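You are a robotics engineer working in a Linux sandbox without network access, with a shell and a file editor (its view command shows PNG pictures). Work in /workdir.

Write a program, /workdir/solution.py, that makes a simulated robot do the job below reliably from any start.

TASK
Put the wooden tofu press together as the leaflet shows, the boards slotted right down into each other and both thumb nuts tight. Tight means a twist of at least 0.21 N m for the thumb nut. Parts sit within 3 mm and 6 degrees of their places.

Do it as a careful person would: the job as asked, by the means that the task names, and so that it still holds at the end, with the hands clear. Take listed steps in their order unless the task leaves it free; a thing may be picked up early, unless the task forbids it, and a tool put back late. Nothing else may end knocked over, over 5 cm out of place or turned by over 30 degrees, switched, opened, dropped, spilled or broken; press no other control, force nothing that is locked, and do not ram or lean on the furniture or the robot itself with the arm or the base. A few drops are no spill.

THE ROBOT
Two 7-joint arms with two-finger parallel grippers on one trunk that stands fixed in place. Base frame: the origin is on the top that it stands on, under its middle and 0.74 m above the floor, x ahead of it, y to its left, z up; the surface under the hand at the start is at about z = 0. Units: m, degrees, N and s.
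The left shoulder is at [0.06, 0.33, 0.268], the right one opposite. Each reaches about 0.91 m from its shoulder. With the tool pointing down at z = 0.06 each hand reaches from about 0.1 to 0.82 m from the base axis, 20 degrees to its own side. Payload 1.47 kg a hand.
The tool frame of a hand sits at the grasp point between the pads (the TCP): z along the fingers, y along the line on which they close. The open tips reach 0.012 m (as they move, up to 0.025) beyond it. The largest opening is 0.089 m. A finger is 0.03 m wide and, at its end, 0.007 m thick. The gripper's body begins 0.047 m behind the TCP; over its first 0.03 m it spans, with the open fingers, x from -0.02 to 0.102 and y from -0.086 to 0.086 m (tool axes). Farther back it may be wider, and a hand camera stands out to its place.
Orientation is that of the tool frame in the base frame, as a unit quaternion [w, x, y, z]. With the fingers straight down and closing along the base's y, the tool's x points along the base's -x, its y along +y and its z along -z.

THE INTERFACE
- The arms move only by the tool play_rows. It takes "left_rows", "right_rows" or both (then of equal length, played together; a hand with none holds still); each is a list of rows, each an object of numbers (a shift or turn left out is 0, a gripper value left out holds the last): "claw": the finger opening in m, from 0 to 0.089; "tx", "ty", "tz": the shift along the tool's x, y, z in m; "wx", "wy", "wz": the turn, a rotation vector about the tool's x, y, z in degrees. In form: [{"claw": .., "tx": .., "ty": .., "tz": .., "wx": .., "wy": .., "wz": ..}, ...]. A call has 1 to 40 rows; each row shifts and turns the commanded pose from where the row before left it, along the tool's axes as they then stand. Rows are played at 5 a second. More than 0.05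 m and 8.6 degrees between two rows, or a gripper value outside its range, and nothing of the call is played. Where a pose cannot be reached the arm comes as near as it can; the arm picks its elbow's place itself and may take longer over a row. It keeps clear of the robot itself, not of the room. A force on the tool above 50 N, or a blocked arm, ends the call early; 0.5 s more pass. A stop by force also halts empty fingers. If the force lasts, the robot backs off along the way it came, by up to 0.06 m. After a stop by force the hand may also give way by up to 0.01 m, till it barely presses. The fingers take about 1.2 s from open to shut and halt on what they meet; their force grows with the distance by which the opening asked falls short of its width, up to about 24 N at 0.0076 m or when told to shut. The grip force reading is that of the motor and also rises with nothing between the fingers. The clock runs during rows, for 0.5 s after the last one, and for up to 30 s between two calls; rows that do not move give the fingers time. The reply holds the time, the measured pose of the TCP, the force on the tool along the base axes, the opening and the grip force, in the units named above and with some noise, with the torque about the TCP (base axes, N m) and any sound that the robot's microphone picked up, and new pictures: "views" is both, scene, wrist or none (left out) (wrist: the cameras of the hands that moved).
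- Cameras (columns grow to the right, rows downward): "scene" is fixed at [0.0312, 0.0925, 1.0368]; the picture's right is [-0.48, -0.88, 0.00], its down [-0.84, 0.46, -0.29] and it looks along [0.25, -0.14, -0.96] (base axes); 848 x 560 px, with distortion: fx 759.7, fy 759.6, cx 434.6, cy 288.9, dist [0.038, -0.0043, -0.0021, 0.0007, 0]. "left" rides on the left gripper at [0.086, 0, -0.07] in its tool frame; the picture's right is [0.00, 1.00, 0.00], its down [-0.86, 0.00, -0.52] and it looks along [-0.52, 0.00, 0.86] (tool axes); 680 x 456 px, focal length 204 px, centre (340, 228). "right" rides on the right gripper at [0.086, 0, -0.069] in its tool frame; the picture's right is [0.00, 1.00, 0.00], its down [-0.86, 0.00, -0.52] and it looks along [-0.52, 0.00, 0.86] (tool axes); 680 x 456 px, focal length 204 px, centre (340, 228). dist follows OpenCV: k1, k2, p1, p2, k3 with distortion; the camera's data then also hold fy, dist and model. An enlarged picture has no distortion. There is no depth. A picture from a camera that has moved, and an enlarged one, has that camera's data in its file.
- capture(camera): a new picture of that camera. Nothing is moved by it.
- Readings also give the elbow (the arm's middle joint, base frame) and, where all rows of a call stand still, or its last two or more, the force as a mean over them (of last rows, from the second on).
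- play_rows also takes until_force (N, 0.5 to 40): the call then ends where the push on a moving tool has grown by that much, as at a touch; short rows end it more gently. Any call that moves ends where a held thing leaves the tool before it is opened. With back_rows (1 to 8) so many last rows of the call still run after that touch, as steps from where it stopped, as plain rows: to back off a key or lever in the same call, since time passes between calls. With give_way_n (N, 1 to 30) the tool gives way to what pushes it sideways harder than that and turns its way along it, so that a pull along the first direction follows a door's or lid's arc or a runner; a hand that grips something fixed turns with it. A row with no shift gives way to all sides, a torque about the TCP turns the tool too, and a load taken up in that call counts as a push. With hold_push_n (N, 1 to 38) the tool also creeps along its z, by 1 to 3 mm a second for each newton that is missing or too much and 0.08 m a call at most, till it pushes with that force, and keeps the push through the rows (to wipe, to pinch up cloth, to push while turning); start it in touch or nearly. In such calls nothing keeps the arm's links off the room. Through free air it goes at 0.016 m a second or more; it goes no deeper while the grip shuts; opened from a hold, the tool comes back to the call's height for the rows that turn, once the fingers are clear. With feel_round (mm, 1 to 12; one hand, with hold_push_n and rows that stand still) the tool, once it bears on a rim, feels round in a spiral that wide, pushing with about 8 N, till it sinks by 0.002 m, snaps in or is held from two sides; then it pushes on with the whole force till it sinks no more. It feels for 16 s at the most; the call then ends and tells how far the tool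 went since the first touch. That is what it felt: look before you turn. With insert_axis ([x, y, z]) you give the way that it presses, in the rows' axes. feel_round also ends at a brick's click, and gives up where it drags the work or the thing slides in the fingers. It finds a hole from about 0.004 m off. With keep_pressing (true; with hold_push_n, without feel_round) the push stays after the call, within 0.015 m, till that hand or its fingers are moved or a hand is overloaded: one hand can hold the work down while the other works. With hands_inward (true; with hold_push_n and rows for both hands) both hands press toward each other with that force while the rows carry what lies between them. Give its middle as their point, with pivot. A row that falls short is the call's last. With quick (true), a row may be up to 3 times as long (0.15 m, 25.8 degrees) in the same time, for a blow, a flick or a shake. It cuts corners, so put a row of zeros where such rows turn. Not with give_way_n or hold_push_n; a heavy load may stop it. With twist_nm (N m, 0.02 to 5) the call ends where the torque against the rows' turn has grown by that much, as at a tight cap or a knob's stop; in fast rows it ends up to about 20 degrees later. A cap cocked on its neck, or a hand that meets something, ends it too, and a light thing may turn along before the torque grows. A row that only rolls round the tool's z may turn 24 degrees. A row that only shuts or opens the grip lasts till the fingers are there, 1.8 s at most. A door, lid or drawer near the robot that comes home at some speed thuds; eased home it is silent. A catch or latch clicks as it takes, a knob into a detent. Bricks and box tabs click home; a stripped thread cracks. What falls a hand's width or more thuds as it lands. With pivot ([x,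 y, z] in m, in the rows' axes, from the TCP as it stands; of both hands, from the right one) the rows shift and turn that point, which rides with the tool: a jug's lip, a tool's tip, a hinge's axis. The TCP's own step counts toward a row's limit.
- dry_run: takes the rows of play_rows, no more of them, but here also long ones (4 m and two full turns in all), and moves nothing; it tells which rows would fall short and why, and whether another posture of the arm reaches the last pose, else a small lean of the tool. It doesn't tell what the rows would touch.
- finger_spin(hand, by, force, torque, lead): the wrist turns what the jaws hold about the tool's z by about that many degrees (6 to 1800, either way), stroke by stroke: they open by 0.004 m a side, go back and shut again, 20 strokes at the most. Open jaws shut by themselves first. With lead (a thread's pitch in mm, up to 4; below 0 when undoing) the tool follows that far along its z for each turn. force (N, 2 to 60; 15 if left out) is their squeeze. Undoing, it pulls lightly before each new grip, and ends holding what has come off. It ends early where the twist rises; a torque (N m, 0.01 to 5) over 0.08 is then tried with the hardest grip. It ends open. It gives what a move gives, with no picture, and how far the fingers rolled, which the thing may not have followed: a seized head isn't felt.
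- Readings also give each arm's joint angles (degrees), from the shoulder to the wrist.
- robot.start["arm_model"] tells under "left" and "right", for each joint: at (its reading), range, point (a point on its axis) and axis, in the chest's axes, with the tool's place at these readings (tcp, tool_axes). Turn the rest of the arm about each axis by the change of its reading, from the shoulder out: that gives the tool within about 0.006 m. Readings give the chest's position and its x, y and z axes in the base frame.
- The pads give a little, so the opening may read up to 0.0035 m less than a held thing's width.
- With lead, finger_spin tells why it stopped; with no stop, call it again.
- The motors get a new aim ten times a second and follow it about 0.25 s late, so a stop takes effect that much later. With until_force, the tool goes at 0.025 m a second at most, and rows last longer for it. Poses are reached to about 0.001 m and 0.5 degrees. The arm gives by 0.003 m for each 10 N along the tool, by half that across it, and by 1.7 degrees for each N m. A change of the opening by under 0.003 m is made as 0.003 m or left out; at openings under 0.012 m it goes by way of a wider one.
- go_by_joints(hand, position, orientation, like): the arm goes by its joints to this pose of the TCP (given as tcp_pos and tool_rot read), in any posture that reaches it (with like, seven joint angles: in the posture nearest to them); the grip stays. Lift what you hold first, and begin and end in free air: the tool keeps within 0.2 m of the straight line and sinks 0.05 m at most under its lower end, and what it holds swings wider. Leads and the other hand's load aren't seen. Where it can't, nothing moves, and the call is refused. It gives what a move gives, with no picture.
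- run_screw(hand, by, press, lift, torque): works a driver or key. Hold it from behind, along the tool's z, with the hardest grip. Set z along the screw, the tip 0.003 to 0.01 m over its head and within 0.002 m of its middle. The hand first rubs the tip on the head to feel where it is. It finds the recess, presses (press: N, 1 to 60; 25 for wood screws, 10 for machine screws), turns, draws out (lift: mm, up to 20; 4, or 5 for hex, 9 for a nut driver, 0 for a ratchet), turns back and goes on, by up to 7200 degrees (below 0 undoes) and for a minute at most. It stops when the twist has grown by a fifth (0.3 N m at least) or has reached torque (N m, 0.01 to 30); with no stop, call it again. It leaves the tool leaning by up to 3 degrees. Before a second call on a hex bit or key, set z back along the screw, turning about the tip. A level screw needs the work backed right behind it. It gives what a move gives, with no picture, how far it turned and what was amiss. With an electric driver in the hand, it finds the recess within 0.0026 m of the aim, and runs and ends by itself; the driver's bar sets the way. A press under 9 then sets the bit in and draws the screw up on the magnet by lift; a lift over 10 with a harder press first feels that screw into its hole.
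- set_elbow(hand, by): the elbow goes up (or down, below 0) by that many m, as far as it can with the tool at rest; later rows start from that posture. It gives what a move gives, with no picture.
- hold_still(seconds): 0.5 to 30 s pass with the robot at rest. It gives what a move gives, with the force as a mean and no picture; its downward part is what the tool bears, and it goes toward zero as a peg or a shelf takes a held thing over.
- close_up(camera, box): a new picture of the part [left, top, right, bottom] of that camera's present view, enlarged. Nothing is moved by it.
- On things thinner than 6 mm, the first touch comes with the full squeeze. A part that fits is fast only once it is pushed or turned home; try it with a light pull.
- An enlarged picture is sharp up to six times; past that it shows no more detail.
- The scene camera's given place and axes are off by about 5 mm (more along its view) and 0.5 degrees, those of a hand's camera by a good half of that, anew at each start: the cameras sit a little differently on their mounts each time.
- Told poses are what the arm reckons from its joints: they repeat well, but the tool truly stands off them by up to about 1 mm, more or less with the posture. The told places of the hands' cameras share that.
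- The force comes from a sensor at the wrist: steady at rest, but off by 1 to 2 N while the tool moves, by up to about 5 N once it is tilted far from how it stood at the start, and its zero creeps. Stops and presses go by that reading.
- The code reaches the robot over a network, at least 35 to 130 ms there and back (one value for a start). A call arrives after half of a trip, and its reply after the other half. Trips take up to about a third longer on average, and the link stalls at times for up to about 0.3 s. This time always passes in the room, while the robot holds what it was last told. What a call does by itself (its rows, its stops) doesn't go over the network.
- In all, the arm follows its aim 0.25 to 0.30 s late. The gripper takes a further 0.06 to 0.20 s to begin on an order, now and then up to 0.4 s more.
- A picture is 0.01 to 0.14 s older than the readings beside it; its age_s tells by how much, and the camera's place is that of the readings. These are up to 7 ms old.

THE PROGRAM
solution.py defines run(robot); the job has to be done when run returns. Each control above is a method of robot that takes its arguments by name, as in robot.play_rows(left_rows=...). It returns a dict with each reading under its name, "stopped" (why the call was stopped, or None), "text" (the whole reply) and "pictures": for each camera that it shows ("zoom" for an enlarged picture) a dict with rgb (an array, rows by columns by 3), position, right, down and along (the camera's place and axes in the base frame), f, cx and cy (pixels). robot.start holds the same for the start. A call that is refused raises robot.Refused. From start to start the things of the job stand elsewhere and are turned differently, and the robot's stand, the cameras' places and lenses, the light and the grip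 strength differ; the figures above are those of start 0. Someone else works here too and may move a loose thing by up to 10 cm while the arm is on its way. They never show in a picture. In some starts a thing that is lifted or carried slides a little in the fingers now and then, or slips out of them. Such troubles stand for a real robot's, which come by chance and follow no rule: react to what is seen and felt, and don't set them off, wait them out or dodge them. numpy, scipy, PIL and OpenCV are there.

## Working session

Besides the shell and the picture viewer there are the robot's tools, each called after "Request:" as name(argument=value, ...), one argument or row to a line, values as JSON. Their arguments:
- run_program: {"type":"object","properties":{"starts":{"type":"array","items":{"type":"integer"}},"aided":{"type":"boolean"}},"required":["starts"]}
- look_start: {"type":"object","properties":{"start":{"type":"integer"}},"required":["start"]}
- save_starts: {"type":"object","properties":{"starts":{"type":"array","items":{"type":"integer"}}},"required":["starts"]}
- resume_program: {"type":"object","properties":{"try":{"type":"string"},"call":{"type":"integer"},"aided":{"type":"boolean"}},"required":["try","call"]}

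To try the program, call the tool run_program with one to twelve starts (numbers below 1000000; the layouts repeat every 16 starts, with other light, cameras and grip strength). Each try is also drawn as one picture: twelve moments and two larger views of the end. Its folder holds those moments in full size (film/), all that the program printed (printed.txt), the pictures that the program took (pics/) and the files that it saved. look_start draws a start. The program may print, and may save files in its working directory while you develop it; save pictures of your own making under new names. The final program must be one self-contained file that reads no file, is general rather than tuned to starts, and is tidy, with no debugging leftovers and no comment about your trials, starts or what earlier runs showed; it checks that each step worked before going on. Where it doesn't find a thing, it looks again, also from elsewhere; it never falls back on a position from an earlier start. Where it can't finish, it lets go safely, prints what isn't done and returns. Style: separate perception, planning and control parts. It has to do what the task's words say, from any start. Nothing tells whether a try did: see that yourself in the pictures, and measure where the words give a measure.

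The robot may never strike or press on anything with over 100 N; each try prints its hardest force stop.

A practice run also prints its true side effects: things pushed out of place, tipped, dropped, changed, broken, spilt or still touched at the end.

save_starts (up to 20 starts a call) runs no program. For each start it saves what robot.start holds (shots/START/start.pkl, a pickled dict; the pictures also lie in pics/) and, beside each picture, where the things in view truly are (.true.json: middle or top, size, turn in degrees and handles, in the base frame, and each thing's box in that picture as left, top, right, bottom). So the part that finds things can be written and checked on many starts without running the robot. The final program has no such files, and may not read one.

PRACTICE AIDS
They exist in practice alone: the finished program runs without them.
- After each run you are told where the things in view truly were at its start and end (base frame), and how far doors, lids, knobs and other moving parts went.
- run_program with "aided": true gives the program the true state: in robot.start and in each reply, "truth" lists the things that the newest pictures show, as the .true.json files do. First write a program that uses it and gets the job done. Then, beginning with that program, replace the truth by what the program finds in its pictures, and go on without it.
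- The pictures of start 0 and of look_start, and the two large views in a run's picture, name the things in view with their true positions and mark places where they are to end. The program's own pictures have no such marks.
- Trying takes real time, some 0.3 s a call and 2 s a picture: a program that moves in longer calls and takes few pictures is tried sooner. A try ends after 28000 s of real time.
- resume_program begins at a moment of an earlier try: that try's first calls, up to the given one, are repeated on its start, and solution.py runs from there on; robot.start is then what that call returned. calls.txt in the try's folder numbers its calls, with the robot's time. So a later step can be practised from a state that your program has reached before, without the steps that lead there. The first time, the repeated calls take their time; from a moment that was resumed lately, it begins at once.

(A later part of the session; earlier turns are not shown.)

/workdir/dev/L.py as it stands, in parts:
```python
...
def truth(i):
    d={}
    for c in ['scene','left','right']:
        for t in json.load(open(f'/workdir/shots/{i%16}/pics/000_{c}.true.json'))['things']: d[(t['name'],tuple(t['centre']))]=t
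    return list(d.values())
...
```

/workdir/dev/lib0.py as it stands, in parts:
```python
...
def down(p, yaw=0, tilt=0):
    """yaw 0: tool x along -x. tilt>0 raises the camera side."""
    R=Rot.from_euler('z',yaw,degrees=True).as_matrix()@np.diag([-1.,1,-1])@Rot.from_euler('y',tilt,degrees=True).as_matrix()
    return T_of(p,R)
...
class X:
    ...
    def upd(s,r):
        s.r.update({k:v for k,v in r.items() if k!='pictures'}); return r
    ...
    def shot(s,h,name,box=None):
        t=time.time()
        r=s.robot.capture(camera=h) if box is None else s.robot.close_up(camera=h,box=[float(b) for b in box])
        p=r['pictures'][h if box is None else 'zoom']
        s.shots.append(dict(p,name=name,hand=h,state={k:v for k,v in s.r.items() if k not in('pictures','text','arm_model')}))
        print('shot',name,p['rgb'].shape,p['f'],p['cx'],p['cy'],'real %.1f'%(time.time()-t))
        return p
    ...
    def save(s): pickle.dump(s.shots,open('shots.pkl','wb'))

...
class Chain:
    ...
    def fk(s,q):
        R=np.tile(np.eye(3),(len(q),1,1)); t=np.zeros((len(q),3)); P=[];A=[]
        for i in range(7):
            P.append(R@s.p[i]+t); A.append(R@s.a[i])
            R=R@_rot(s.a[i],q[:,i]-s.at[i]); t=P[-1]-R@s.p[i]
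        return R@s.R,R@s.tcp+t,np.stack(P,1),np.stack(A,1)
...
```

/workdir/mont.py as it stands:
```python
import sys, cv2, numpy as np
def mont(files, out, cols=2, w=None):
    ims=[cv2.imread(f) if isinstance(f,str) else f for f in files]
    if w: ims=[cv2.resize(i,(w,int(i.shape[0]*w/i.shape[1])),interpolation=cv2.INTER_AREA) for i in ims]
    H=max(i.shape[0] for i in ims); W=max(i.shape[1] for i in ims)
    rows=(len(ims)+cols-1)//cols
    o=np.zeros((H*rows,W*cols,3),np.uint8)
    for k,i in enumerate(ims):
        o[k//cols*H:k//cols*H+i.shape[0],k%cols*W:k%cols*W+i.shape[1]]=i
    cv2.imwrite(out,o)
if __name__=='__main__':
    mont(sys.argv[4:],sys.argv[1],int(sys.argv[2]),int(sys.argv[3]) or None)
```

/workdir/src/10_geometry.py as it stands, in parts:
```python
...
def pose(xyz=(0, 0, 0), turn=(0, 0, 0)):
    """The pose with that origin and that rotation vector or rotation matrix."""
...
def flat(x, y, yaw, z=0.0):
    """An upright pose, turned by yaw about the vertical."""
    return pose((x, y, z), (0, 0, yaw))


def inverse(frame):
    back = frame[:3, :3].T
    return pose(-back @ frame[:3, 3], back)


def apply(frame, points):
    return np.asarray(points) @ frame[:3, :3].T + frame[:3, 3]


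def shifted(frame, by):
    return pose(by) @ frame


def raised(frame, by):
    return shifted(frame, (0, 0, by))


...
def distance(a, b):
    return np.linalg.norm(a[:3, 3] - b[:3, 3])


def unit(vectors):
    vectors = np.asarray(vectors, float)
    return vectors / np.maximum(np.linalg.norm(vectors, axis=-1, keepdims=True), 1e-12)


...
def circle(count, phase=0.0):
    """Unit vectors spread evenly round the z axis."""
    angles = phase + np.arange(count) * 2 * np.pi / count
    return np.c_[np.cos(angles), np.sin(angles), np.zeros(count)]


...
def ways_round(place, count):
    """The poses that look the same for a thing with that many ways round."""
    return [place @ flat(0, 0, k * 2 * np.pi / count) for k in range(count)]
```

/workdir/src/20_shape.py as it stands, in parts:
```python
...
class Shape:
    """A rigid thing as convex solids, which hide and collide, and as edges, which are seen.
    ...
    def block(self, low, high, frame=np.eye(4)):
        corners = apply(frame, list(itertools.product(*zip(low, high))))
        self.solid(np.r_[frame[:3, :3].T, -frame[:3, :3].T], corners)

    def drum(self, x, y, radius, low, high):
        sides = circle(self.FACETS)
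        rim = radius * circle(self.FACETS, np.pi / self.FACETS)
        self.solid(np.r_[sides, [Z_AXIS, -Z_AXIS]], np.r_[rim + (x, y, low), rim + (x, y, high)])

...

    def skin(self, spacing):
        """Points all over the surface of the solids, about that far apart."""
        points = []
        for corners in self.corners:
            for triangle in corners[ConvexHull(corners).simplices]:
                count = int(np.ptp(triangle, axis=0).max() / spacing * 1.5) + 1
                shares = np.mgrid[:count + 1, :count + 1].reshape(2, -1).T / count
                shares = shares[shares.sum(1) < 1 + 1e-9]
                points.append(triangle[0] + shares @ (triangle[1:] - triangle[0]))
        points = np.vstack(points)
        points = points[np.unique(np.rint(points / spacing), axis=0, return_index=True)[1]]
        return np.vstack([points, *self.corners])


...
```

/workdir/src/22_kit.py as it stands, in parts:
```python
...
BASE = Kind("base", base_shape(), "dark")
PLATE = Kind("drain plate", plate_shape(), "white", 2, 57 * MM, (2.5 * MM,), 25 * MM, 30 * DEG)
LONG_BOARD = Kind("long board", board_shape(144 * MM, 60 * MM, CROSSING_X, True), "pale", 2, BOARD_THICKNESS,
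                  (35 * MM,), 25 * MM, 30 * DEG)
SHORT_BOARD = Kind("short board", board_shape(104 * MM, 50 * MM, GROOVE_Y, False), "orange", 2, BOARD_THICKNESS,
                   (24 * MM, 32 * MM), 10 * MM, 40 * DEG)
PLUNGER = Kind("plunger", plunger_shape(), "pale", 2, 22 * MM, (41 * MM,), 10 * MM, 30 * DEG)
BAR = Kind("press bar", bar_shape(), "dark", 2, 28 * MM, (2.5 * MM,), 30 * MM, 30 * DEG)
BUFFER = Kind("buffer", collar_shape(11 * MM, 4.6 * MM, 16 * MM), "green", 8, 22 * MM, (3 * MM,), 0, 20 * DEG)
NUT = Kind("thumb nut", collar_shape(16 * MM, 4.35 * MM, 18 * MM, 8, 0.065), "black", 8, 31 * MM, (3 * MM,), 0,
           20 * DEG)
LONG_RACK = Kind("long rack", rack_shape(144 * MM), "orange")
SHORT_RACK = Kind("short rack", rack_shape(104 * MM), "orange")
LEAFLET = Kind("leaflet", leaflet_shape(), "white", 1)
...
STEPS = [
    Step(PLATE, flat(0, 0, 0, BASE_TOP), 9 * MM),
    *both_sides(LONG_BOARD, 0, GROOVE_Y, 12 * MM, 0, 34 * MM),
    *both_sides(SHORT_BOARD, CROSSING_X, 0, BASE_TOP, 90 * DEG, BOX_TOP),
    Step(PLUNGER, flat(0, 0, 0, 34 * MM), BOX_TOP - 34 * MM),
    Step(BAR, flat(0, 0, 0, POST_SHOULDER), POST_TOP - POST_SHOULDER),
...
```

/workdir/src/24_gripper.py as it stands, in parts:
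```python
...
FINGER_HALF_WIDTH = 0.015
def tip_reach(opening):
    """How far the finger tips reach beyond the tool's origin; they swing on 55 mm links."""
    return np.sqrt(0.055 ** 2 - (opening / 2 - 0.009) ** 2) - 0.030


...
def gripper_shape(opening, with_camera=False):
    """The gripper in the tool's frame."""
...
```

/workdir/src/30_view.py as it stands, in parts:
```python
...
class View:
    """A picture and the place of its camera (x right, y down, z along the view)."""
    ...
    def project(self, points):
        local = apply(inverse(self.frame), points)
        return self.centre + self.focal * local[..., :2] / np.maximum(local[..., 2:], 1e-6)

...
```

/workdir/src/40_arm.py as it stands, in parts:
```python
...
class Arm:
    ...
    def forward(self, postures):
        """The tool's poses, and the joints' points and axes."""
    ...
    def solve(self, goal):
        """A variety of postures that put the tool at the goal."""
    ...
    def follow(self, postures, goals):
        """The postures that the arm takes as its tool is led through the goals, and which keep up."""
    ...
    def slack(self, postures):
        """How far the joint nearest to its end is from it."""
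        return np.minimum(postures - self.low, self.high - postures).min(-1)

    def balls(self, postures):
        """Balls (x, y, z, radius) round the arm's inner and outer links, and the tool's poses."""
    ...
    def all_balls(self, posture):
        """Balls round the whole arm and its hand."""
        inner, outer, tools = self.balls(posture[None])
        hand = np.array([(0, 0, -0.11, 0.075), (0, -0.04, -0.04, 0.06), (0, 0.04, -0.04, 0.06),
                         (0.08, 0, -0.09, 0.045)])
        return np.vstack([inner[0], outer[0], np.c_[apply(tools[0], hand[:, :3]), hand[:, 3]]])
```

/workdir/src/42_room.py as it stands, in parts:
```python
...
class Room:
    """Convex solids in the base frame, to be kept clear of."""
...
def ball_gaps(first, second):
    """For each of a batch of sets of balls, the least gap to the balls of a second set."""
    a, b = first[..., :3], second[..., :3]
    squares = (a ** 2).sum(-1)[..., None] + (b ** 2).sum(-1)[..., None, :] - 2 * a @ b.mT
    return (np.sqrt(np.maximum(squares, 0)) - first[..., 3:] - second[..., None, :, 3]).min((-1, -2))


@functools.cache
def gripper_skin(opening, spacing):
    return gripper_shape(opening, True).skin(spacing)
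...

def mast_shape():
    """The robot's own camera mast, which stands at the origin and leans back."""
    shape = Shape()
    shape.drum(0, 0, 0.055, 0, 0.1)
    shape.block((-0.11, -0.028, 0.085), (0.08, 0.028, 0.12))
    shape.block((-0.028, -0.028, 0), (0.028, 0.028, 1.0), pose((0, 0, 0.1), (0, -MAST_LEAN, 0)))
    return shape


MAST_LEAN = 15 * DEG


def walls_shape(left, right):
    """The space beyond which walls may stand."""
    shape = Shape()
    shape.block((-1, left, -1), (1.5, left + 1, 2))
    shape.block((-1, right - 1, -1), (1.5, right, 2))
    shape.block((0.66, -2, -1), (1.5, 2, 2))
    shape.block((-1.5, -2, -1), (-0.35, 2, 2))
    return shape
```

View /workdir/pics/a.png

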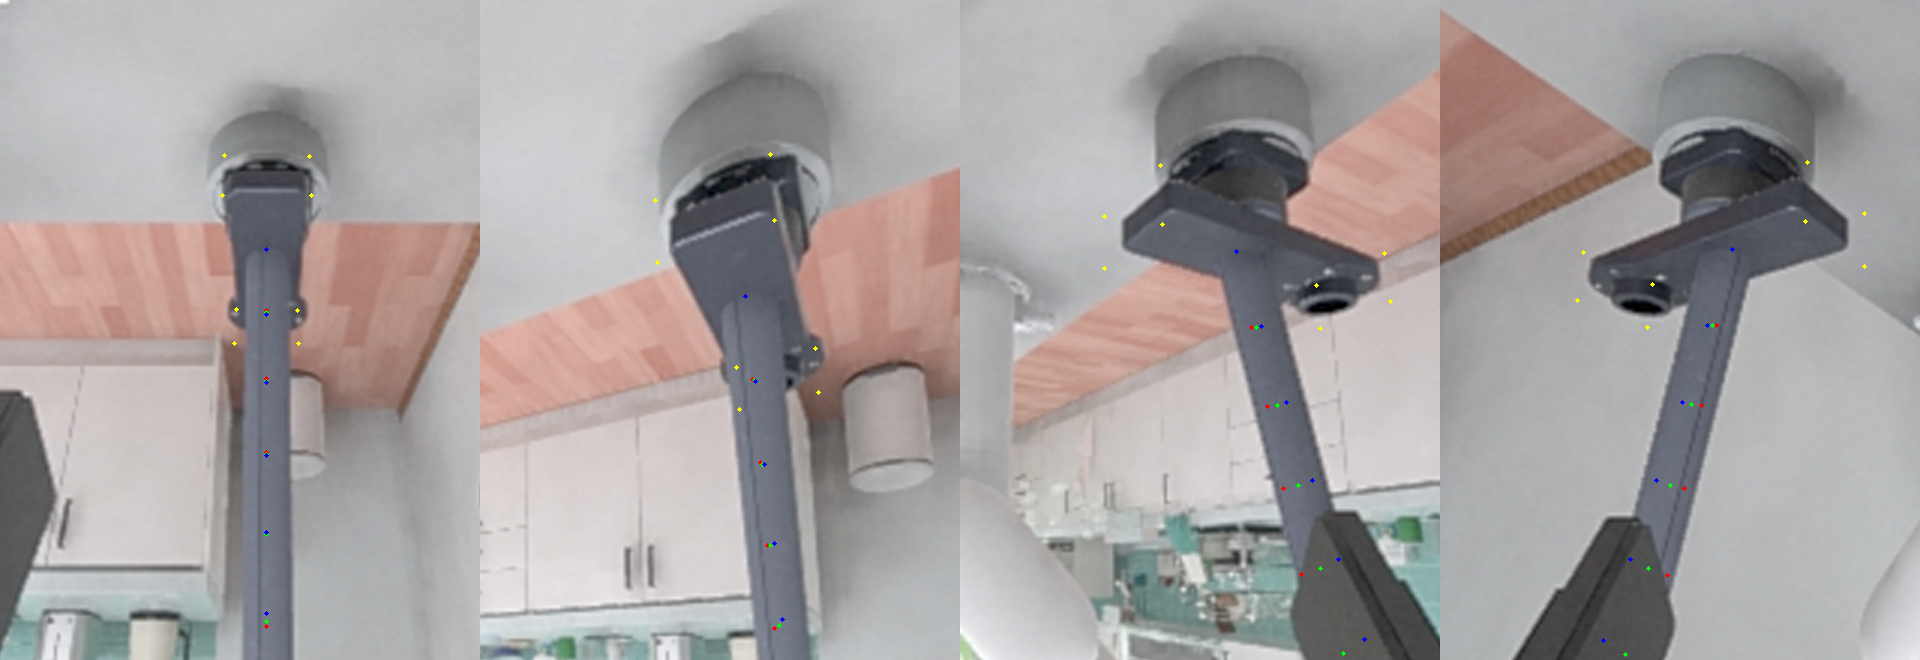

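```bash
cd /workdir; python3 - <<'E'
s=open('src/42_room.py').read()
a=s.index('def mast_shape'); b=s.index('def walls_shape')
s=s[:a].rstrip()+'\n'
open('src/42_room.py','w').write(s)
s=open('src/24_gripper.py').read()
s+='''

def mast_shape():
    """The robot's camera mast, which stands at the origin and leans back."""
    shape = Shape()
    shape.drum(0, 0, 0.053, 0, 0.06)
    shape.drum(0, 0, 0.042, 0.06, 0.09)
    shape.block((-0.11, -0.028, 0.09), (0.075, 0.028, 0.115))
    shape.block((-0.022, -0.02, 0), (0.022, 0.02, 1.0), pose((0, 0, 0.1), (0, -15 * DEG, 0)))
    return shape


def walls_shape(left, right):
    """The space round the work place in which walls may stand."""
    shape = Shape()
    shape.block((-1, left, -1), (1.5, left + 1, 2))
    shape.block((-1, right - 1, -1), (1.5, right, 2))
    shape.block((0.66, -2, -1), (1.5, 2, 2))
    shape.block((-1.5, -2, -1), (-0.35, 2, 2))
    return shape


MAST = mast_shape()
'''
open('src/24_gripper.py','w').write(s)
s=open('src/20_shape.py').read()
s=s.replace('''    def skin(self''','''    @functools.cache
    def skin(self''')
open('src/20_shape.py','w').write(s)
s=open('src/42_room.py').read()
s=s[:s.index('@functools.cache')]+'''def hand_points(opening, spacing):
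    return gripper_shape(round(opening, 3), True).skin(spacing)


def placed_all(frames, points):
    """The points as they lie in each of the frames."""
    frames = np.asarray(frames)
    return points @ frames[:, :3, :3].mT + frames[:, None, :3, 3]


def shortfall(have, wanted):
    """A cost that rises from zero to one as a margin shrinks to nothing."""
    return np.clip(1 - have / wanted, 0, None) ** 2
'''
open('src/42_room.py','w').write(s)
s=open('src/22_kit.py').read()
s=s.replace('''22 * MM, (3 * MM,), 0, 20 * DEG)''','''22 * MM, (3 * MM,), 0, 40 * DEG)''').replace('''           20 * DEG)''','''           40 * DEG)''')
open('src/22_kit.py','w').write(s)
E
cat > src/38_world.py <<'E'
@dataclass(eq=False)
class Thing:
    kind: Kind
    pose: np.ndarray


@dataclass
class World:
    """What is known of the work place."""
    base: Thing = None
    loose: list = field(default_factory=list)       # parts that wait to be built in
    built: list = field(default_factory=list)       # parts on the base, with poses in its frame
    standing: list = field(default_factory=list)    # racks and leaflets
    clutter: Shape = field(default_factory=Shape)   # whatever else lies about

    def built_solids(self, without=None):
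        return [(thing.kind.shape, self.base.pose @ thing.pose) for thing in self.built if thing is not without]

    def seen_solids(self, without=None):
        """The things whose shapes are known, as (shape, pose) pairs."""
        things = [thing for thing in (self.base, *self.loose, *self.standing) if thing not in (None, without)]
        return [(thing.kind.shape, thing.pose) for thing in things] + self.built_solids(without) + [(MAST, np.eye(4))]

    def solids(self, without=None):
        """All that the robot has to keep off, except the table."""
        sideways = [thing.pose[1, 3] for thing in (*self.loose, *self.standing)] + [0.0]
        walls = walls_shape(max(0.52, max(sideways) + 0.2), min(-0.48, min(sideways) - 0.2))
        return self.seen_solids(without) + [(self.clutter, np.eye(4)), (walls, np.eye(4))]
E
cat > src/44_plan.py <<'E'
FINGER_SLACK = 14 * MM     # how much wider than the part the fingers come and go
CARRY_LEVEL = 0.18         # the height of a part's foot between its places
PICK_LIFT = 15 * MM        # a part first goes straight up by this much
PICK_HOVER = 60 * MM       # and from there back along the tool, to where the hand has its last look
PLACE_HOVER = 22 * MM      # how far above its first touch a part is lined up


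@dataclass
class Reach:
    """A way for the tool from free air to a goal, and the posture in which to begin it."""
    cost: float
    posture: np.ndarray
    way: list


@dataclass
class Transfer:
    """How one arm takes a part and sets it down; source and target are the part's poses."""
    cost: float
    arm: Arm
    held: np.ndarray
    source: np.ndarray
    target: np.ndarray
    pick: Reach
    place: Reach


def grasps(kind, upright):
    """Ways to hold a part, as (cost, the part's pose in the tool's frame), the plainest first."""
    leans = [0.0] if upright else np.arange(-kind.lean, kind.lean + 1e-6, 5 * DEG if kind.turns == 2 else 10 * DEG)
    shifts = np.arange(-kind.off_middle, kind.off_middle + 1e-6, 5 * MM)
    options = []
    for lean, shift, (rank, level) in itertools.product(leans, shifts, enumerate(kind.tip_levels)):
        tool = DOWN @ pose(turn=(0, lean, 0))
        downhill = -np.sign(tool[2, 0])
        pinch = apply(tool, (downhill * min(abs(lean) / (30 * DEG), 1) * 8 * MM, 0, tip_reach(kind.width)))
        lowest = apply(tool, (downhill * FINGER_HALF_WIDTH, 0, tip_reach(kind.width)))
        tool[:3, 3] = shift - pinch[0], 0, level - lowest[2]
        options.append((abs(lean) / (50 * DEG) + abs(shift) / 0.06 + 0.2 * rank, inverse(tool)))
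    return sorted(options, key=lambda option: option[0])


def pick_way(source, held):
    grip = source @ inverse(held)
    lifted = raised(grip, PICK_LIFT)
    hover = lifted @ pose((0, 0, -PICK_HOVER))
    return [raised(hover, max(CARRY_LEVEL - (hover @ held)[2, 3], 0.02)), hover, lifted, grip]


def place_way(target, held, entry):
    seated = target @ inverse(held)
    hover = raised(seated, entry + PLACE_HOVER)
    return [raised(hover, max(CARRY_LEVEL - (hover @ held)[2, 3], 0.02)), hover, seated]


def filled_in(way, step):
    """The poses of a way that only shifts, with more between them."""
    poses = [way[0]]
    for start, end in zip(way, way[1:]):
        shares = np.linspace(0, 1, int(distance(start, end) / step) + 2)[1:]
        poses += [shifted(start, share * (end[:3, 3] - start[:3, 3])) for share in shares]
    return poses


class Planner:
    """Finds grasps, postures and routes that keep clear of the world and of the robot itself."""

    def __init__(self, arms, world):
        self.arms, self.world = arms, world
        self.parked = {arm: self.parking_posture(arm) for arm in arms}

    def other(self, arm):
        return next(other for other in self.arms if other is not arm)

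    @staticmethod
    def strain(arm, postures):
        """The cost of postures that are twisted, near a joint's end, or straight at the wrist."""
        twist = np.clip(np.abs(postures[..., [2, 4, 6]]) - (0.3, 0.5, 1.6), 0, None) @ (0.3, 0.15, 0.08)
        return twist + shortfall(arm.slack(postures), 20 * DEG) + shortfall(np.abs(postures[..., 5]), 20 * DEG)

    def parking_posture(self, arm):
        postures = arm.solve(shifted(DOWN @ pose(turn=(0, -50 * DEG, 0)), arm.shoulder + (0.26, 0, 0.36)))
        return postures[np.argmin(self.strain(arm, postures) + np.abs(postures[:, 2]))]

    def gaps(self, arm, postures, other_posture, room, points):
        """For each posture, the least gap of the links to anything and of the hand to the arms."""
        inner, outer, tools = arm.balls(postures)
        links = np.concatenate([inner[:, -4:], outer], 1)
        hand = placed_all(tools, points)
        hand = np.concatenate([hand, np.zeros_like(hand[..., :1])], 2)
        other = self.other(arm).all_balls(other_posture)
        return np.min([room.gaps(links[..., :3], links[..., 3]).min(1), (links[..., 2] - links[..., 3]).min(1),
                       ball_gaps(links, other), ball_gaps(outer[:, -7:], inner[:, :-2]) + 0.01,
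                       ball_gaps(hand, other), ball_gaps(hand, inner)], 0)

    def reach(self, arm, way, room, opening):
        """The best posture from which the arm can lead its tool along the way, if there is one."""
        postures = arm.solve(way[-1])
        if not len(postures):
            return None
        track, keeps_up = arm.follow(postures, filled_in(way[::-1], 0.05))
        gaps = self.gaps(arm, track.reshape(-1, 7), self.parked[self.other(arm)], room, hand_points(opening, 0.025))
        gaps = gaps.reshape(track.shape[:2]).min(1)
        costs = self.strain(arm, track).max(1) + 1.5 * shortfall(gaps, 0.04)
        costs[~keeps_up | (gaps < 6 * MM) | (arm.slack(track).min(1) < 4 * DEG)] = np.inf
        best = costs.argmin()
        return Reach(costs[best], track[best, -1], way) if np.isfinite(costs[best]) else None

    @staticmethod
    def crowding(way, kind, held, room):
        """The cost of a way for the hand and its part; infinite where either would touch something."""
        opening = kind.width + FINGER_SLACK
        points = hand_points(opening, 5 * MM)
        points = points[points[:, 2] > -0.135]
        near_tips = points[:, 2] > tip_reach(opening) - 0.025
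        gaps = room.gaps(apply(way[-1], points), far=0.012)
        if gaps.min() < 1.5 * MM:
            return np.inf
        aloft = room.gaps(placed_all(filled_in(way[:-1], 0.03), hand_points(opening, 8 * MM)), far=0.012).min()
        part = room.gaps(placed_all([tool @ held for tool in filled_in(way[:-1], 0.015)], kind.shape.skin(8 * MM)))
        least = min((gaps + 7 * MM * near_tips).min(), aloft)
        return np.inf if min(aloft, part.min()) < 1.5 * MM else 3 * shortfall(least, 0.011)

    def best_reach(self, arm, options, room, opening):
        """The cheapest of the (crowding, part's pose, way) options for one arm, with its pose."""
        best = None, None
        for crowding, place, way in sorted(options, key=lambda option: option[0]):
            if not np.isfinite(crowding) or (best[0] and best[0].cost < crowding + 0.05):
                break
            reach = self.reach(arm, way, room, opening)
            if reach:
                reach.cost += crowding
                if not best[0] or reach.cost < best[0].cost:
                    best = reach, place
        return best

    def transfer(self, thing, target, entry, upright=False):
        """The best way to take the thing to the target, if there is one."""
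        kind, room, best = thing.kind, Room(self.world.solids(thing)), None
        for cost, held in grasps(kind, upright):
            if best and cost > best.cost - 0.25:
                break
            places = [(place, place_way(place, held, entry)) for place in ways_round(target, kind.turns)]
            places = [(self.crowding(way, kind, held, room), place, way) for place, way in places]
            floor = cost + min(option[0] for option in places)
            if floor >= (best.cost - 0.1 if best else np.inf):
                continue
            picks = [(place, pick_way(place, held)) for place in ways_round(thing.pose, kind.turns)]
            picks = [(self.crowding(way, kind, held, room), place, way) for place, way in picks]
            for arm in self.arms:
                if floor + min(option[0] for option in picks) >= (best.cost - 0.1 if best else np.inf):
                    break
                pick, source = self.best_reach(arm, picks, room, kind.width + FINGER_SLACK)
                place, seat = self.best_reach(arm, places if pick else [], room, kind.width + FINGER_SLACK)
                if place:
                    across = max(0.0, -arm.side * source[1, 3]) + max(0.0, -arm.side * seat[1, 3])
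                    total = cost + pick.cost + place.cost + across
                    if not best or total < best.cost:
                        best = Transfer(total, arm, held, source, seat, pick, place)
        return best

    def route(self, arm, start, goal, other_posture, points):
        """Postures to pass through on a free way between two postures, if there is one.

        The points cover the hand and its load, in the tool's frame.
        """
        room = Room(self.world.solids())

        def gaps(postures):
            hand = placed_all(arm.forward(postures)[0], points)
            return np.min([self.gaps(arm, postures, other_posture, room, points), room.gaps(hand).min(1),
                           hand[..., 2].min(1) - 0.1], 0)

        nodes = [start, goal, *self.detours(arm, start, goal)]
        ends = gaps(np.array([start, goal]))

        @functools.cache
        def free(i, j):
            span = np.abs(nodes[j] - nodes[i]).max()
            shares = np.linspace(0, 1, int(span / (4 * DEG)) + 2)
            wanted = np.full(len(shares), 0.02)
            for node, way in ((i, shares * span), (j, (1 - shares) * span)):
                if node < 2:
                    wanted = np.minimum(wanted, ends[node] - 3 * MM + 0.015 * way)
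            return (gaps(nodes[i] + np.outer(shares, nodes[j] - nodes[i])) > wanted).all()

        stops = range(2, len(nodes))
        routes = [(0, *between, 1) for count in (0, 1, 2) for between in itertools.permutations(stops, count)]
        lengths = np.linalg.norm((np.array(nodes)[:, None] - nodes) * (1, 1, 1, 1, 0.5, 0.5, 0.2), axis=2) + 0.2
        for route in sorted(routes, key=lambda route: lengths[route[:-1], route[1:]].sum()):
            if all(free(*sorted(leg)) for leg in zip(route, route[1:])):
                return [nodes[i] for i in route[1:]]
        return None

    def detours(self, arm, start, goal):
        """Postures that may help to get round something: higher up, further out, and parked."""
        detours = [np.r_[self.parked[arm][:6], posture[6]] for posture in (start, goal)]
        for posture in (start, goal, (start + goal) / 2):
            tool = arm.forward(posture[None])[0][0]
            inward = unit((0.3, 0.1 * arm.side, tool[2, 3]) - tool[:3, 3])
            for shift in (0.08 * Z_AXIS, 0.18 * Z_AXIS, 0.08 * (inward + Z_AXIS), 0.16 * inward + 0.08 * Z_AXIS):
                track, keeps_up = arm.follow(posture[None], filled_in([tool, shifted(tool, shift)], 0.06))
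                if keeps_up[0] and arm.slack(track[0, -1]) > 4 * DEG:
                    detours.append(track[0, -1])
        return detours
E
cat > dev/W.py <<'E'
# dev: a World from the truth
def world_from(things):
    w=World(); seen=set()
    kinds={'drain plate':PLATE,'long side board':LONG_BOARD,'short end board':SHORT_BOARD,'wooden plunger':PLUNGER,'press bar':BAR,'rubber buffer':BUFFER,'thumb nut':NUT}
    for t in things:
        key=(t['name'],tuple(t['centre']))
        if key in seen: continue
        seen.add(key); T=flat(t['centre'][0],t['centre'][1],t['yaw']*DEG,t['foot_top_z'][0])
        if t['name']=='tofu press base': w.base=Thing(BASE,T)
        elif t['name'] in kinds: w.loose.append(Thing(kinds[t['name']],T))
        elif t['name']=='leaflet': w.standing.append(Thing(LEAFLET,T))
        elif 'board rack' not in t['name']:
            s=np.array(t['size']); w.clutter.block(-s/2*(1,1,0),s*(.5,.5,1),T)
    for k,r in((LONG_BOARD,LONG_RACK),(SHORT_BOARD,SHORT_RACK)):
        b=[t.pose for t in w.loose if t.kind is k]
        if b: w.standing.append(Thing(r,pose(np.mean([p[:3,3] for p in b],0)*(1,1,0),b[0][:3,:3])))
    return w
E
cat > dev/plan_test.py <<'E'
exec(open('dev/L.py').read()); exec(open('dev/W.py').read())
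for i in map(int,sys.argv[1:]):
    s=pickle.load(open(f'shots/{i}/start.pkl','rb')); w=world_from(truth(i)); chest=pose(s['chest position'])
    arms=[Arm(s['arm_model'][h],chest) for h in('left','right')]; P=Planner(arms,w); out=[]; T0=time.time()
    if i==0: print([np.degrees(q) for q in P.parked.values()])
    for st in STEPS:
        c=[t for t in w.loose if t.kind is st.kind]
        if not c: out.append(st.kind.name[:5]+' unseen'); w.built.append(Thing(st.kind,st.seat)); continue
        t0=time.time(); tr=P.transfer(c[0],w.base.pose@st.seat,st.entry,st.kind is NUT)
        w.loose.remove(c[0])
        if tr:
            pts=np.r_[hand_points(st.kind.width,.018),apply(tr.held,st.kind.shape.skin(.012))]; o=P.parked[P.other(tr.arm)]
            r1=P.route(tr.arm,P.parked[tr.arm],tr.pick.posture,o,hand_points(st.kind.width+.014,.018)); r2=P.route(tr.arm,tr.pick.posture,tr.place.posture,o,pts)
            g=inverse(tr.held)
            out.append('%s %s c%.1f l%.0f s%.0f r%s%s %.0fs'%(st.kind.name[:5],'L' if tr.arm.side>0 else 'R',tr.cost,np.degrees(np.arcsin(g[2,0])),apply(g,(0,0,.02))[0]*1e3,len(r1) if r1 else 'X',len(r2) if r2 else 'X',time.time()-t0))
        else: out.append('%s NONE %s %.0fs'%(st.kind.name[:5],c[0].pose[:2,3],time.time()-t0))
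        w.built.append(Thing(st.kind,st.seat))
    print(i,' | '.join(out),flush=True)
E
export OMP_NUM_THREADS=1 OPENBLAS_NUM_THREADS=1; (python3 dev/plan_test.py 0 1 2 3 4 5 6 7 > /tmp/p1.txt 2>&1 &  python3 dev/plan_test.py 8 9 10 11 12 13 14 15 > /tmp/p2.txt 2>&1; wait); cat /tmp/p1.txt /tmp/p2.txt
```

```text
[array([  36.784,  -58.417,   -5.789,  111.204,  -28.965,   81.719, -156.153]), array([  36.783,  -58.415,   -5.793,  111.199,  -28.956,   81.718, -156.158])]
0 drain NONE [0.169 0.215] 2s | long  R c1.3 l10 s-2 r11 2s | long  R c0.0 l0 s0 r11 0s | short NONE [ 0.352 -0.304] 0s | short NONE [ 0.369 -0.342] 1s | plung R c0.2 l0 s0 r11 0s | press R c0.1 l0 s0 r11 0s | buffe R c0.5 l-10 s2 r11 2s | buffe L c1.5 l-30 s4 r11 3s | thumb R c1.1 l0 s0 r11 1s | thumb L c1.5 l0 s0 rXX 2s
1 drain L c2.7 l20 s-25 r1X 4s | long  R c1.4 l10 s-2 r11 3s | long  R c0.1 l0 s0 r11 0s | short NONE [ 0.307 -0.282] 1s | short NONE [ 0.316 -0.322] 1s | plung R c0.3 l0 s0 r12 0s | press R c0.0 l0 s0 r11 0s | buffe R c0.4 l-10 s2 r11 1s | buffe L c2.2 l-40 s3 r1X 4s | thumb NONE [ 0.079 -0.102] 0s | thumb NONE [ 0.083 -0.153] 0s
2 drain R c1.4 l-5 s-24 r11 2s | long  R c1.4 l-10 s2 r11 5s | long  R c0.4 l-5 s1 r11 2s | short NONE [ 0.267 -0.344] 0s | short NONE [ 0.259 -0.385] 0s | plung R c0.2 l0 s0 r11 0s | press R c0.0 l0 s0 r11 0s | buffe L c1.6 l-30 s4 rXX 4s | buffe R c0.5 l-20 s3 r11 0s | thumb R c1.0 l0 s0 rXX 1s | thumb NONE [ 0.147 -0.223] 0s
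3 drain R c2.5 l-10 s-23 r21 2s | long  R c1.3 l10 s-2 r11 3s | long  R c0.0 l0 s0 r11 0s | short NONE [ 0.317 -0.276] 1s | short NONE [ 0.319 -0.318] 0s | plung R c0.4 l0 s0 r1X 1s | press R c0.1 l0 s0 r11 0s | buffe R c0.2 l0 s0 r21 1s | buffe R c1.6 l40 s-3 r11 0s | thumb NONE [ 0.12  -0.142] 0s | thumb L c1.4 l0 s0 rXX 1s
4 drain R c1.4 l-5 s-24 r11 1s | long  R c1.4 l0 s0 r11 3s | long  R c0.0 l0 s0 r11 0s | short NONE [ 0.191 -0.402] 0s | short NONE [ 0.206 -0.441] 0s | plung R c1.5 l-30 s4 r12 6s | press R c0.4 l0 s-10 r11 1s | buffe R c0.0 l0 s0 r11 0s | buffe R c0.6 l0 s0 r11 0s | thumb L c1.8 l0 s0 rXX 1s | thumb R c0.3 l0 s0 r11 0s
5 drain R c1.5 l-5 s-24 r11 2s | long  R c1.3 l10 s-2 r11 3s | long  R c0.0 l0 s0 r11 0s | short NONE [ 0.366 -0.304] 0s | short NONE [ 0.348 -0.342] 0s | plung R c0.8 l-25 s4 r21 7s | press R c0.4 l0 s-10 r11 0s | buffe R c0.3 l0 s0 r11 1s | buffe unseen | thumb L c1.7 l0 s0 rXX 2s | thumb R c1.1 l0 s0 r11 1s
6 drain R c1.3 l-5 s-24 r11 2s | long  R c1.4 l5 s-1 r11 3s | long  R c0.0 l0 s0 r11 0s | short NONE [ 0.374 -0.386] 0s | short NONE [ 0.354 -0.423] 0s | plung R c0.2 l0 s0 r11 0s | press R c0.0 l0 s0 r11 0s | buffe R c0.4 l0 s0 r11 0s | buffe R c0.5 l-20 s3 r11 1s | thumb NONE [ 0.058 -0.129] 0s | thumb L c1.3 l0 s0 rXX 1s
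7 drain NONE [0.207 0.337] 2s | long  R c1.5 l-10 s2 r11 7s | long  R c0.1 l0 s0 r11 0s | short NONE [ 0.373 -0.288] 0s | short NONE [ 0.374 -0.33 ] 1s | plung R c0.5 l0 s0 r12 3s | press R c0.2 l0 s0 r12 0s | buffe L c0.9 l0 s0 rXX 4s | buffe R c0.8 l0 s0 r11 2s | thumb NONE [ 0.116 -0.19 ] 0s | thumb L c1.1 l0 s0 r1X 1s
8 drain NONE [0.203 0.327] 2s | long  L c3.3 l-25 s4 rXX 19s | long  R c0.5 l-5 s1 r12 3s | short NONE [ 0.401 -0.175] 1s | short NONE [ 0.38  -0.212] 1s | plung L c1.4 l-30 s4 r11 10s | press L c1.9 l-30 s5 r11 27s | buffe L c1.6 l-30 s4 r2X 5s | buffe L c1.7 l-20 s3 r1X 4s | thumb R c2.6 l0 s0 r11 1s | thumb NONE [ 0.096 -0.007] 0s
9 drain R c1.4 l20 s-30 r11 2s | long  R c1.7 l-20 s3 r11 6s | long  R c0.2 l0 s0 r11 0s | short NONE [ 0.251 -0.552] 0s | short NONE [ 0.239 -0.592] 0s | plung R c0.4 l-10 s2 r11 2s | press R c0.6 l0 s-20 r11 2s | buffe R c0.0 l0 s0 r11 0s | buffe R c0.3 l0 s0 r11 1s | thumb NONE [ 0.112 -0.252] 0s | thumb unseen
10 drain NONE [0.171 0.312] 2s | long  R c1.4 l15 s-3 r11 3s | long  R c0.1 l0 s0 r11 0s | short NONE [ 0.2   -0.199] 1s | short NONE [ 0.204 -0.241] 0s | plung R c0.9 l-20 s3 r11 8s | press R c0.3 l0 s0 r11 0s | buffe L c1.1 l-20 s3 r32 3s | buffe L c1.3 l-20 s3 r21 4s | thumb R c1.1 l0 s0 r11 1s | thumb NONE [ 0.107 -0.082] 0s
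11 drain L c5.7 l-10 s-18 r1X 2s | long  R c1.4 l-15 s3 r11 3s | long  R c0.0 l0 s0 r11 0s | short NONE [ 0.208 -0.412] 0s | short NONE [ 0.22  -0.452] 0s | plung R c0.2 l0 s0 r11 0s | press R c0.0 l0 s0 r11 0s | buffe R c1.0 l30 s-4 r11 1s | buffe R c0.1 l0 s0 r11 1s | thumb NONE [ 0.018 -0.16 ] 0s | thumb NONE [ 0.173 -0.265] 0s
12 drain R c1.4 l-5 s-24 r11 1s | long  R c1.4 l10 s-2 r11 3s | long  R c0.0 l0 s0 r11 0s | short NONE [ 0.293 -0.357] 0s | short NONE [ 0.299 -0.399] 0s | plung R c0.2 l0 s0 r11 0s | press R c0.7 l0 s-20 r11 1s | buffe R c0.3 l0 s0 r11 0s | buffe R c0.0 l0 s0 r11 0s | thumb L c0.8 l0 s0 rXX 1s | thumb NONE [ 0.177 -0.269] 0s
13 drain L c5.5 l10 s-27 rXX 3s | long  R c1.4 l5 s-1 r11 3s | long  R c0.1 l0 s0 r11 0s | short NONE [ 0.27  -0.317] 0s | short NONE [ 0.268 -0.359] 0s | plung R c0.8 l-15 s-7 r11 7s | press R c0.0 l0 s0 r11 0s | buffe R c1.8 l-20 s3 r11 2s | buffe L c2.1 l40 s-3 r3X 4s | thumb NONE [ 0.112 -0.109] 0s | thumb L c1.8 l0 s0 rXX 1s
14 drain R c1.3 l-5 s-24 r11 1s | long  R c1.3 l0 s0 r11 2s | long  R c0.1 l0 s0 r11 0s | short NONE [ 0.338 -0.342] 0s | short NONE [ 0.354 -0.381] 0s | plung R c0.2 l0 s0 r11 0s | press R c0.0 l0 s0 r11 0s | buffe R c0.3 l0 s0 r11 0s | buffe R c0.2 l0 s0 r21 1s | thumb NONE [ 0.132 -0.153] 0s | thumb unseen
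15 drain R c2.5 l20 s-25 r11 2s | long  R c1.5 l-20 s3 r11 5s | long  R c0.1 l0 s0 r11 0s | short NONE [ 0.411 -0.528] 0s | short NONE [ 0.424 -0.568] 0s | plung R c0.3 l0 s0 r11 0s | press R c0.3 l0 s-5 r11 0s | buffe NONE [ 0.168 -0.262] 1s | buffe R c0.3 l0 s0 r11 0s | thumb NONE [ 0.12  -0.458] 0s | thumb R c0.4 l0 s0 r11 0s
```

```bash
cd /workdir; cat dev/lib0.py > solution.py; cat >> solution.py <<'E'
def run(robot):
    import re
    x=X(robot); C={h:Chain(robot.start['arm_model'][h]) for h in('left','right')}
    def goq(h,q):
        R,t,_,_=C[h].fk(np.radians([q])); a,b,c,w=Rot.from_matrix(R[0]).as_quat()
        r=x.upd(robot.go_by_joints(hand=h,position=[float(v) for v in t[0]],orientation=[float(v) for v in(w,a,b,c)],like=[float(v) for v in q])); print(h,r[h+'_joint angles'],r[h+'_tcp_pos'])
    park=[0,-25,0,105,0,50,0]
    goq('left',park); goq('right',park)
    x.shot('scene','parked')
    for k,(p,yaw,tilt) in enumerate([([0.3,0.05,0.3],140,-65),([0.12,0.0,0.35],90,-75),([0.4,-0.2,0.3],180,-65)]):
        if x.jump('left',down(p,yaw,tilt)): x.shot('left','arm%d'%k)
    goq('left',park)
    spots=[(.079,-.102),(.147,-.223),(.12,-.142),(.058,-.129),(.116,-.19),(.096,-.007),(.112,-.252),(.107,-.082),(.018,-.16),(.173,-.265),(.132,-.153),(.168,-.262),(.12,-.458),(.039,-.095),(.2,-.33),(.23,-.33),(.26,-.33)]
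    for sp in spots:
        out=[]
        for h in C:
            for yaw in(0,90,180,-90):
                A=pose(x.r,h); B=down([*sp,0.028],yaw)
                t=A[:3,:3].T@(B[:3,3]-A[:3,3]); w=np.degrees(Rot.from_matrix(A[:3,:3].T@B[:3,:3]).as_rotvec())
                txt=robot.dry_run(**{h+'_rows':[dict(zip('tx ty tz wx wy wz'.split(),map(float,[*t,*w])))]})['text']
                txt=txt.split('truth')[0]
                out.append('Y' if 'fall short' not in txt else 'A' if 'another posture' in txt and 'no ' not in txt else '-')
                if sp==spots[1] and yaw in(0,90): print(txt[:400])
            out.append(' ')
        print(sp,''.join(out))
    x.save()
E
```

```text
(no output)
```

Request:
run_program(
  starts=[0],
  aided=true,
)

```text
start 0: the program ran to its end; ended at 23 s after 145 calls; force stops 0; side effects: none; picture: runs/009_start0/film.png
truly, at the start (base frame, m): tofu press base middle [0.266, 0.01, 0.067], turned 79.0 degrees; drain plate middle [0.169, 0.215, 0.006], turned -87.0 degrees; long side board middle [0.403, -0.149, 0.04], turned 176.0 degrees; short end board middle [0.352, -0.304, 0.035], turned -156.0 degrees; long side board middle [0.4, -0.191, 0.04], turned 176.0 degrees; short end board middle [0.369, -0.342, 0.035], turned -156.0 degrees; wooden plunger middle [0.423, 0.221, 0.029], turned -93.0 degrees; press bar middle [0.451, -0.002, 0.007], turned 95.0 degrees; rubber buffer middle [0.342, 0.241, 0.008], turned 53.0 degrees; rubber buffer middle [0.212, 0.302, 0.008], turned 35.0 degrees; thumb nut middle [0.212, -0.161, 0.009], turned 72.0 degrees; thumb nut middle [0.147, -0.216, 0.009], turned 69.0 degrees; iron pot prong middle [0.345, 0.425, 0.044], turned -180.0 degrees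; iron pot prong middle [0.345, 0.465, 0.044], turned -180.0 degrees; leaflet middle [0.606, 0.021, 0.133], turned -91.0 degrees; long board rack middle [0.402, -0.17, 0.01], turned -94.0 degrees
truly, at the end (base frame, m): tofu press base middle [0.266, 0.01, 0.067], turned 79.0 degrees; drain plate middle [0.169, 0.215, 0.006], turned -87.0 degrees; long side board middle [0.403, -0.149, 0.04], turned 176.0 degrees; short end board middle [0.352, -0.304, 0.035], turned -156.0 degrees; long side board middle [0.4, -0.191, 0.04], turned 176.0 degrees; short end board middle [0.369, -0.342, 0.035], turned -156.0 degrees; wooden plunger middle [0.423, 0.221, 0.029], turned -93.0 degrees; press bar middle [0.451, -0.002, 0.007], turned 95.0 degrees; rubber buffer middle [0.342, 0.241, 0.008], turned 53.0 degrees; rubber buffer middle [0.212, 0.302, 0.008], turned 35.0 degrees; thumb nut middle [0.212, -0.161, 0.009], turned 72.0 degrees; thumb nut middle [0.147, -0.216, 0.009], turned 69.0 degrees
left [-0.6, -25.1, 0.4, 105.1, 0.3, 50.0, -0.2] [0.5451, 0.3301, 0.5913]
right [1.5, -24.9, -1.0, 104.9, -1.1, 50.1, 0.9] [0.5453, -0.33, 0.5916]
shot parked (560, 848, 3) 759.7 434.6 288.9 real 0.9
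left jump [0.3  0.05 0.3 ] err [-0.6 -0.1 -0.3] [0.21 0.1  0.22] None dq 0.2 moved 90.0 dt 2.7 real 0.7
shot arm0 (456, 680, 3) 203.6 340.0 228.0 real 0.6
left jump [0.12 0.   0.35] err [ 0.1 -0.3  0.2] [-0.1  -0.07 -0.13] None dq 1.4 moved 39.0 dt 1.6 real 0.4
shot arm1 (456, 680, 3) 203.6 340.0 228.0 real 0.6
REFUSED left [ 0.4 -0.2  0.3] None it found no way there; nothing moved
left [0.4, -25.0, -0.3, 105.0, 0.0, 50.0, -0.2] [0.5453, 0.3305, 0.5915]
(0.079, -0.102) YYYY AYYY 
every row is in reach
every row is in reach
right hand would fall short: row 1 (row 1: the arm would meet the robot's body; short by 0.111 m and 29.0 degrees; no clear posture reaches the last pose from here; it does with the tool turned by [-15.0, 0.0, 0.0] degrees about the base axes)
right hand would fall short: row 1 (row 1: joint 2, 4, 7 at its end (1 is at the shoulder); short by 0.064 m and 9.0 degrees; another posture of the arm reaches the last pose)
(0.147, -0.223) YYYY -A-A 
(0.12, -0.142) YYYY AAYY 
(0.058, -0.129) YYYY AAYY 
(0.116, -0.19) ---- ---A 
(0.096, -0.007) --Y- --Y- 
(0.112, -0.252) ---- ---- 
(0.107, -0.082) YYYY AYYY 
(0.018, -0.16) ---- A-AA 
(0.173, -0.265) --Y- --A- 
(0.132, -0.153) YYYY AAYY 
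(0.168, -0.262) --Y- --A- 
(0.12, -0.458) ---- -A-- 
(0.039, -0.095) -Y-- -Y-Y 
(0.2, -0.33) --Y- --A- 
(0.23, -0.33) -YYY -AAA 
(0.26, -0.33) YYYY AYYY
```

```bash
cd /workdir; cat > dev/t.py <<'E'
exec(open('dev/L.py').read())
cal=pickle.load(open('dev/cal.pkl','rb'))
S={s['name']:s for s in pickle.load(open('runs/009_start0/shots.pkl','rb'))}
S8={s['name']:s for s in pickle.load(open('runs/008_start0/shots.pkl','rb'))}
st=pickle.load(open('shots/0/start.pkl','rb')); A={h:Arm(st['arm_model'][h],pose(st['chest position'])) for h in('left','right')}
def V(s): c=cal.get((0,s['hand']),np.zeros(6)); return View(s,pose(c[:3],c[3:]))
ims=[]
for s in (S['parked'],S['arm0'],S['arm1'],S8['m1']):
    v=V(s); im=(255*(s['rgb'][...,::-1]/255)**1.5).astype(np.uint8).copy()
    for h in A:
        q=np.radians(s['state'][h+'_joint angles']); i,o,_=A[h].balls(q[None])
        for b in np.r_[i[0],o[0]]:
            d=b[:3]-v.eye; L=np.linalg.norm(d)
            if apply(inverse(v.frame),b[:3])[2]<b[3]+.1: continue
            u=unit(np.cross(d,(.1,.2,1))); w=np.cross(d/L,u); c=circle(40)
            rr=b[3]/np.sqrt(1-(b[3]/L)**2)
            cv2.polylines(im,[v.project(b[:3]+rr*(c[:,:1]*u+c[:,1:2]*w)).astype(np.int32)],True,(0,0,255),1)
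    ims.append(im)
mont(ims,'pics/a.png',2)
for h in A: print(A[h].forward(np.zeros((1,7)))[2])
E
python3 dev/t.py
```

```text
[[[ 0.  0. -1.]
  [ 0.  1.  0.]
  [ 0.  0. -1.]
  [ 0.  1. -0.]
  [ 0. -0. -1.]
  [-0.  1. -0.]
  [ 0.  0. -1.]]]
[[[ 0.  0.  1.]
  [ 0.  1.  0.]
  [-0.  0.  1.]
  [ 0.  1. -0.]
  [-0. -0.  1.]
  [-0.  1. -0.]
  [-0.  0.  1.]]]
```

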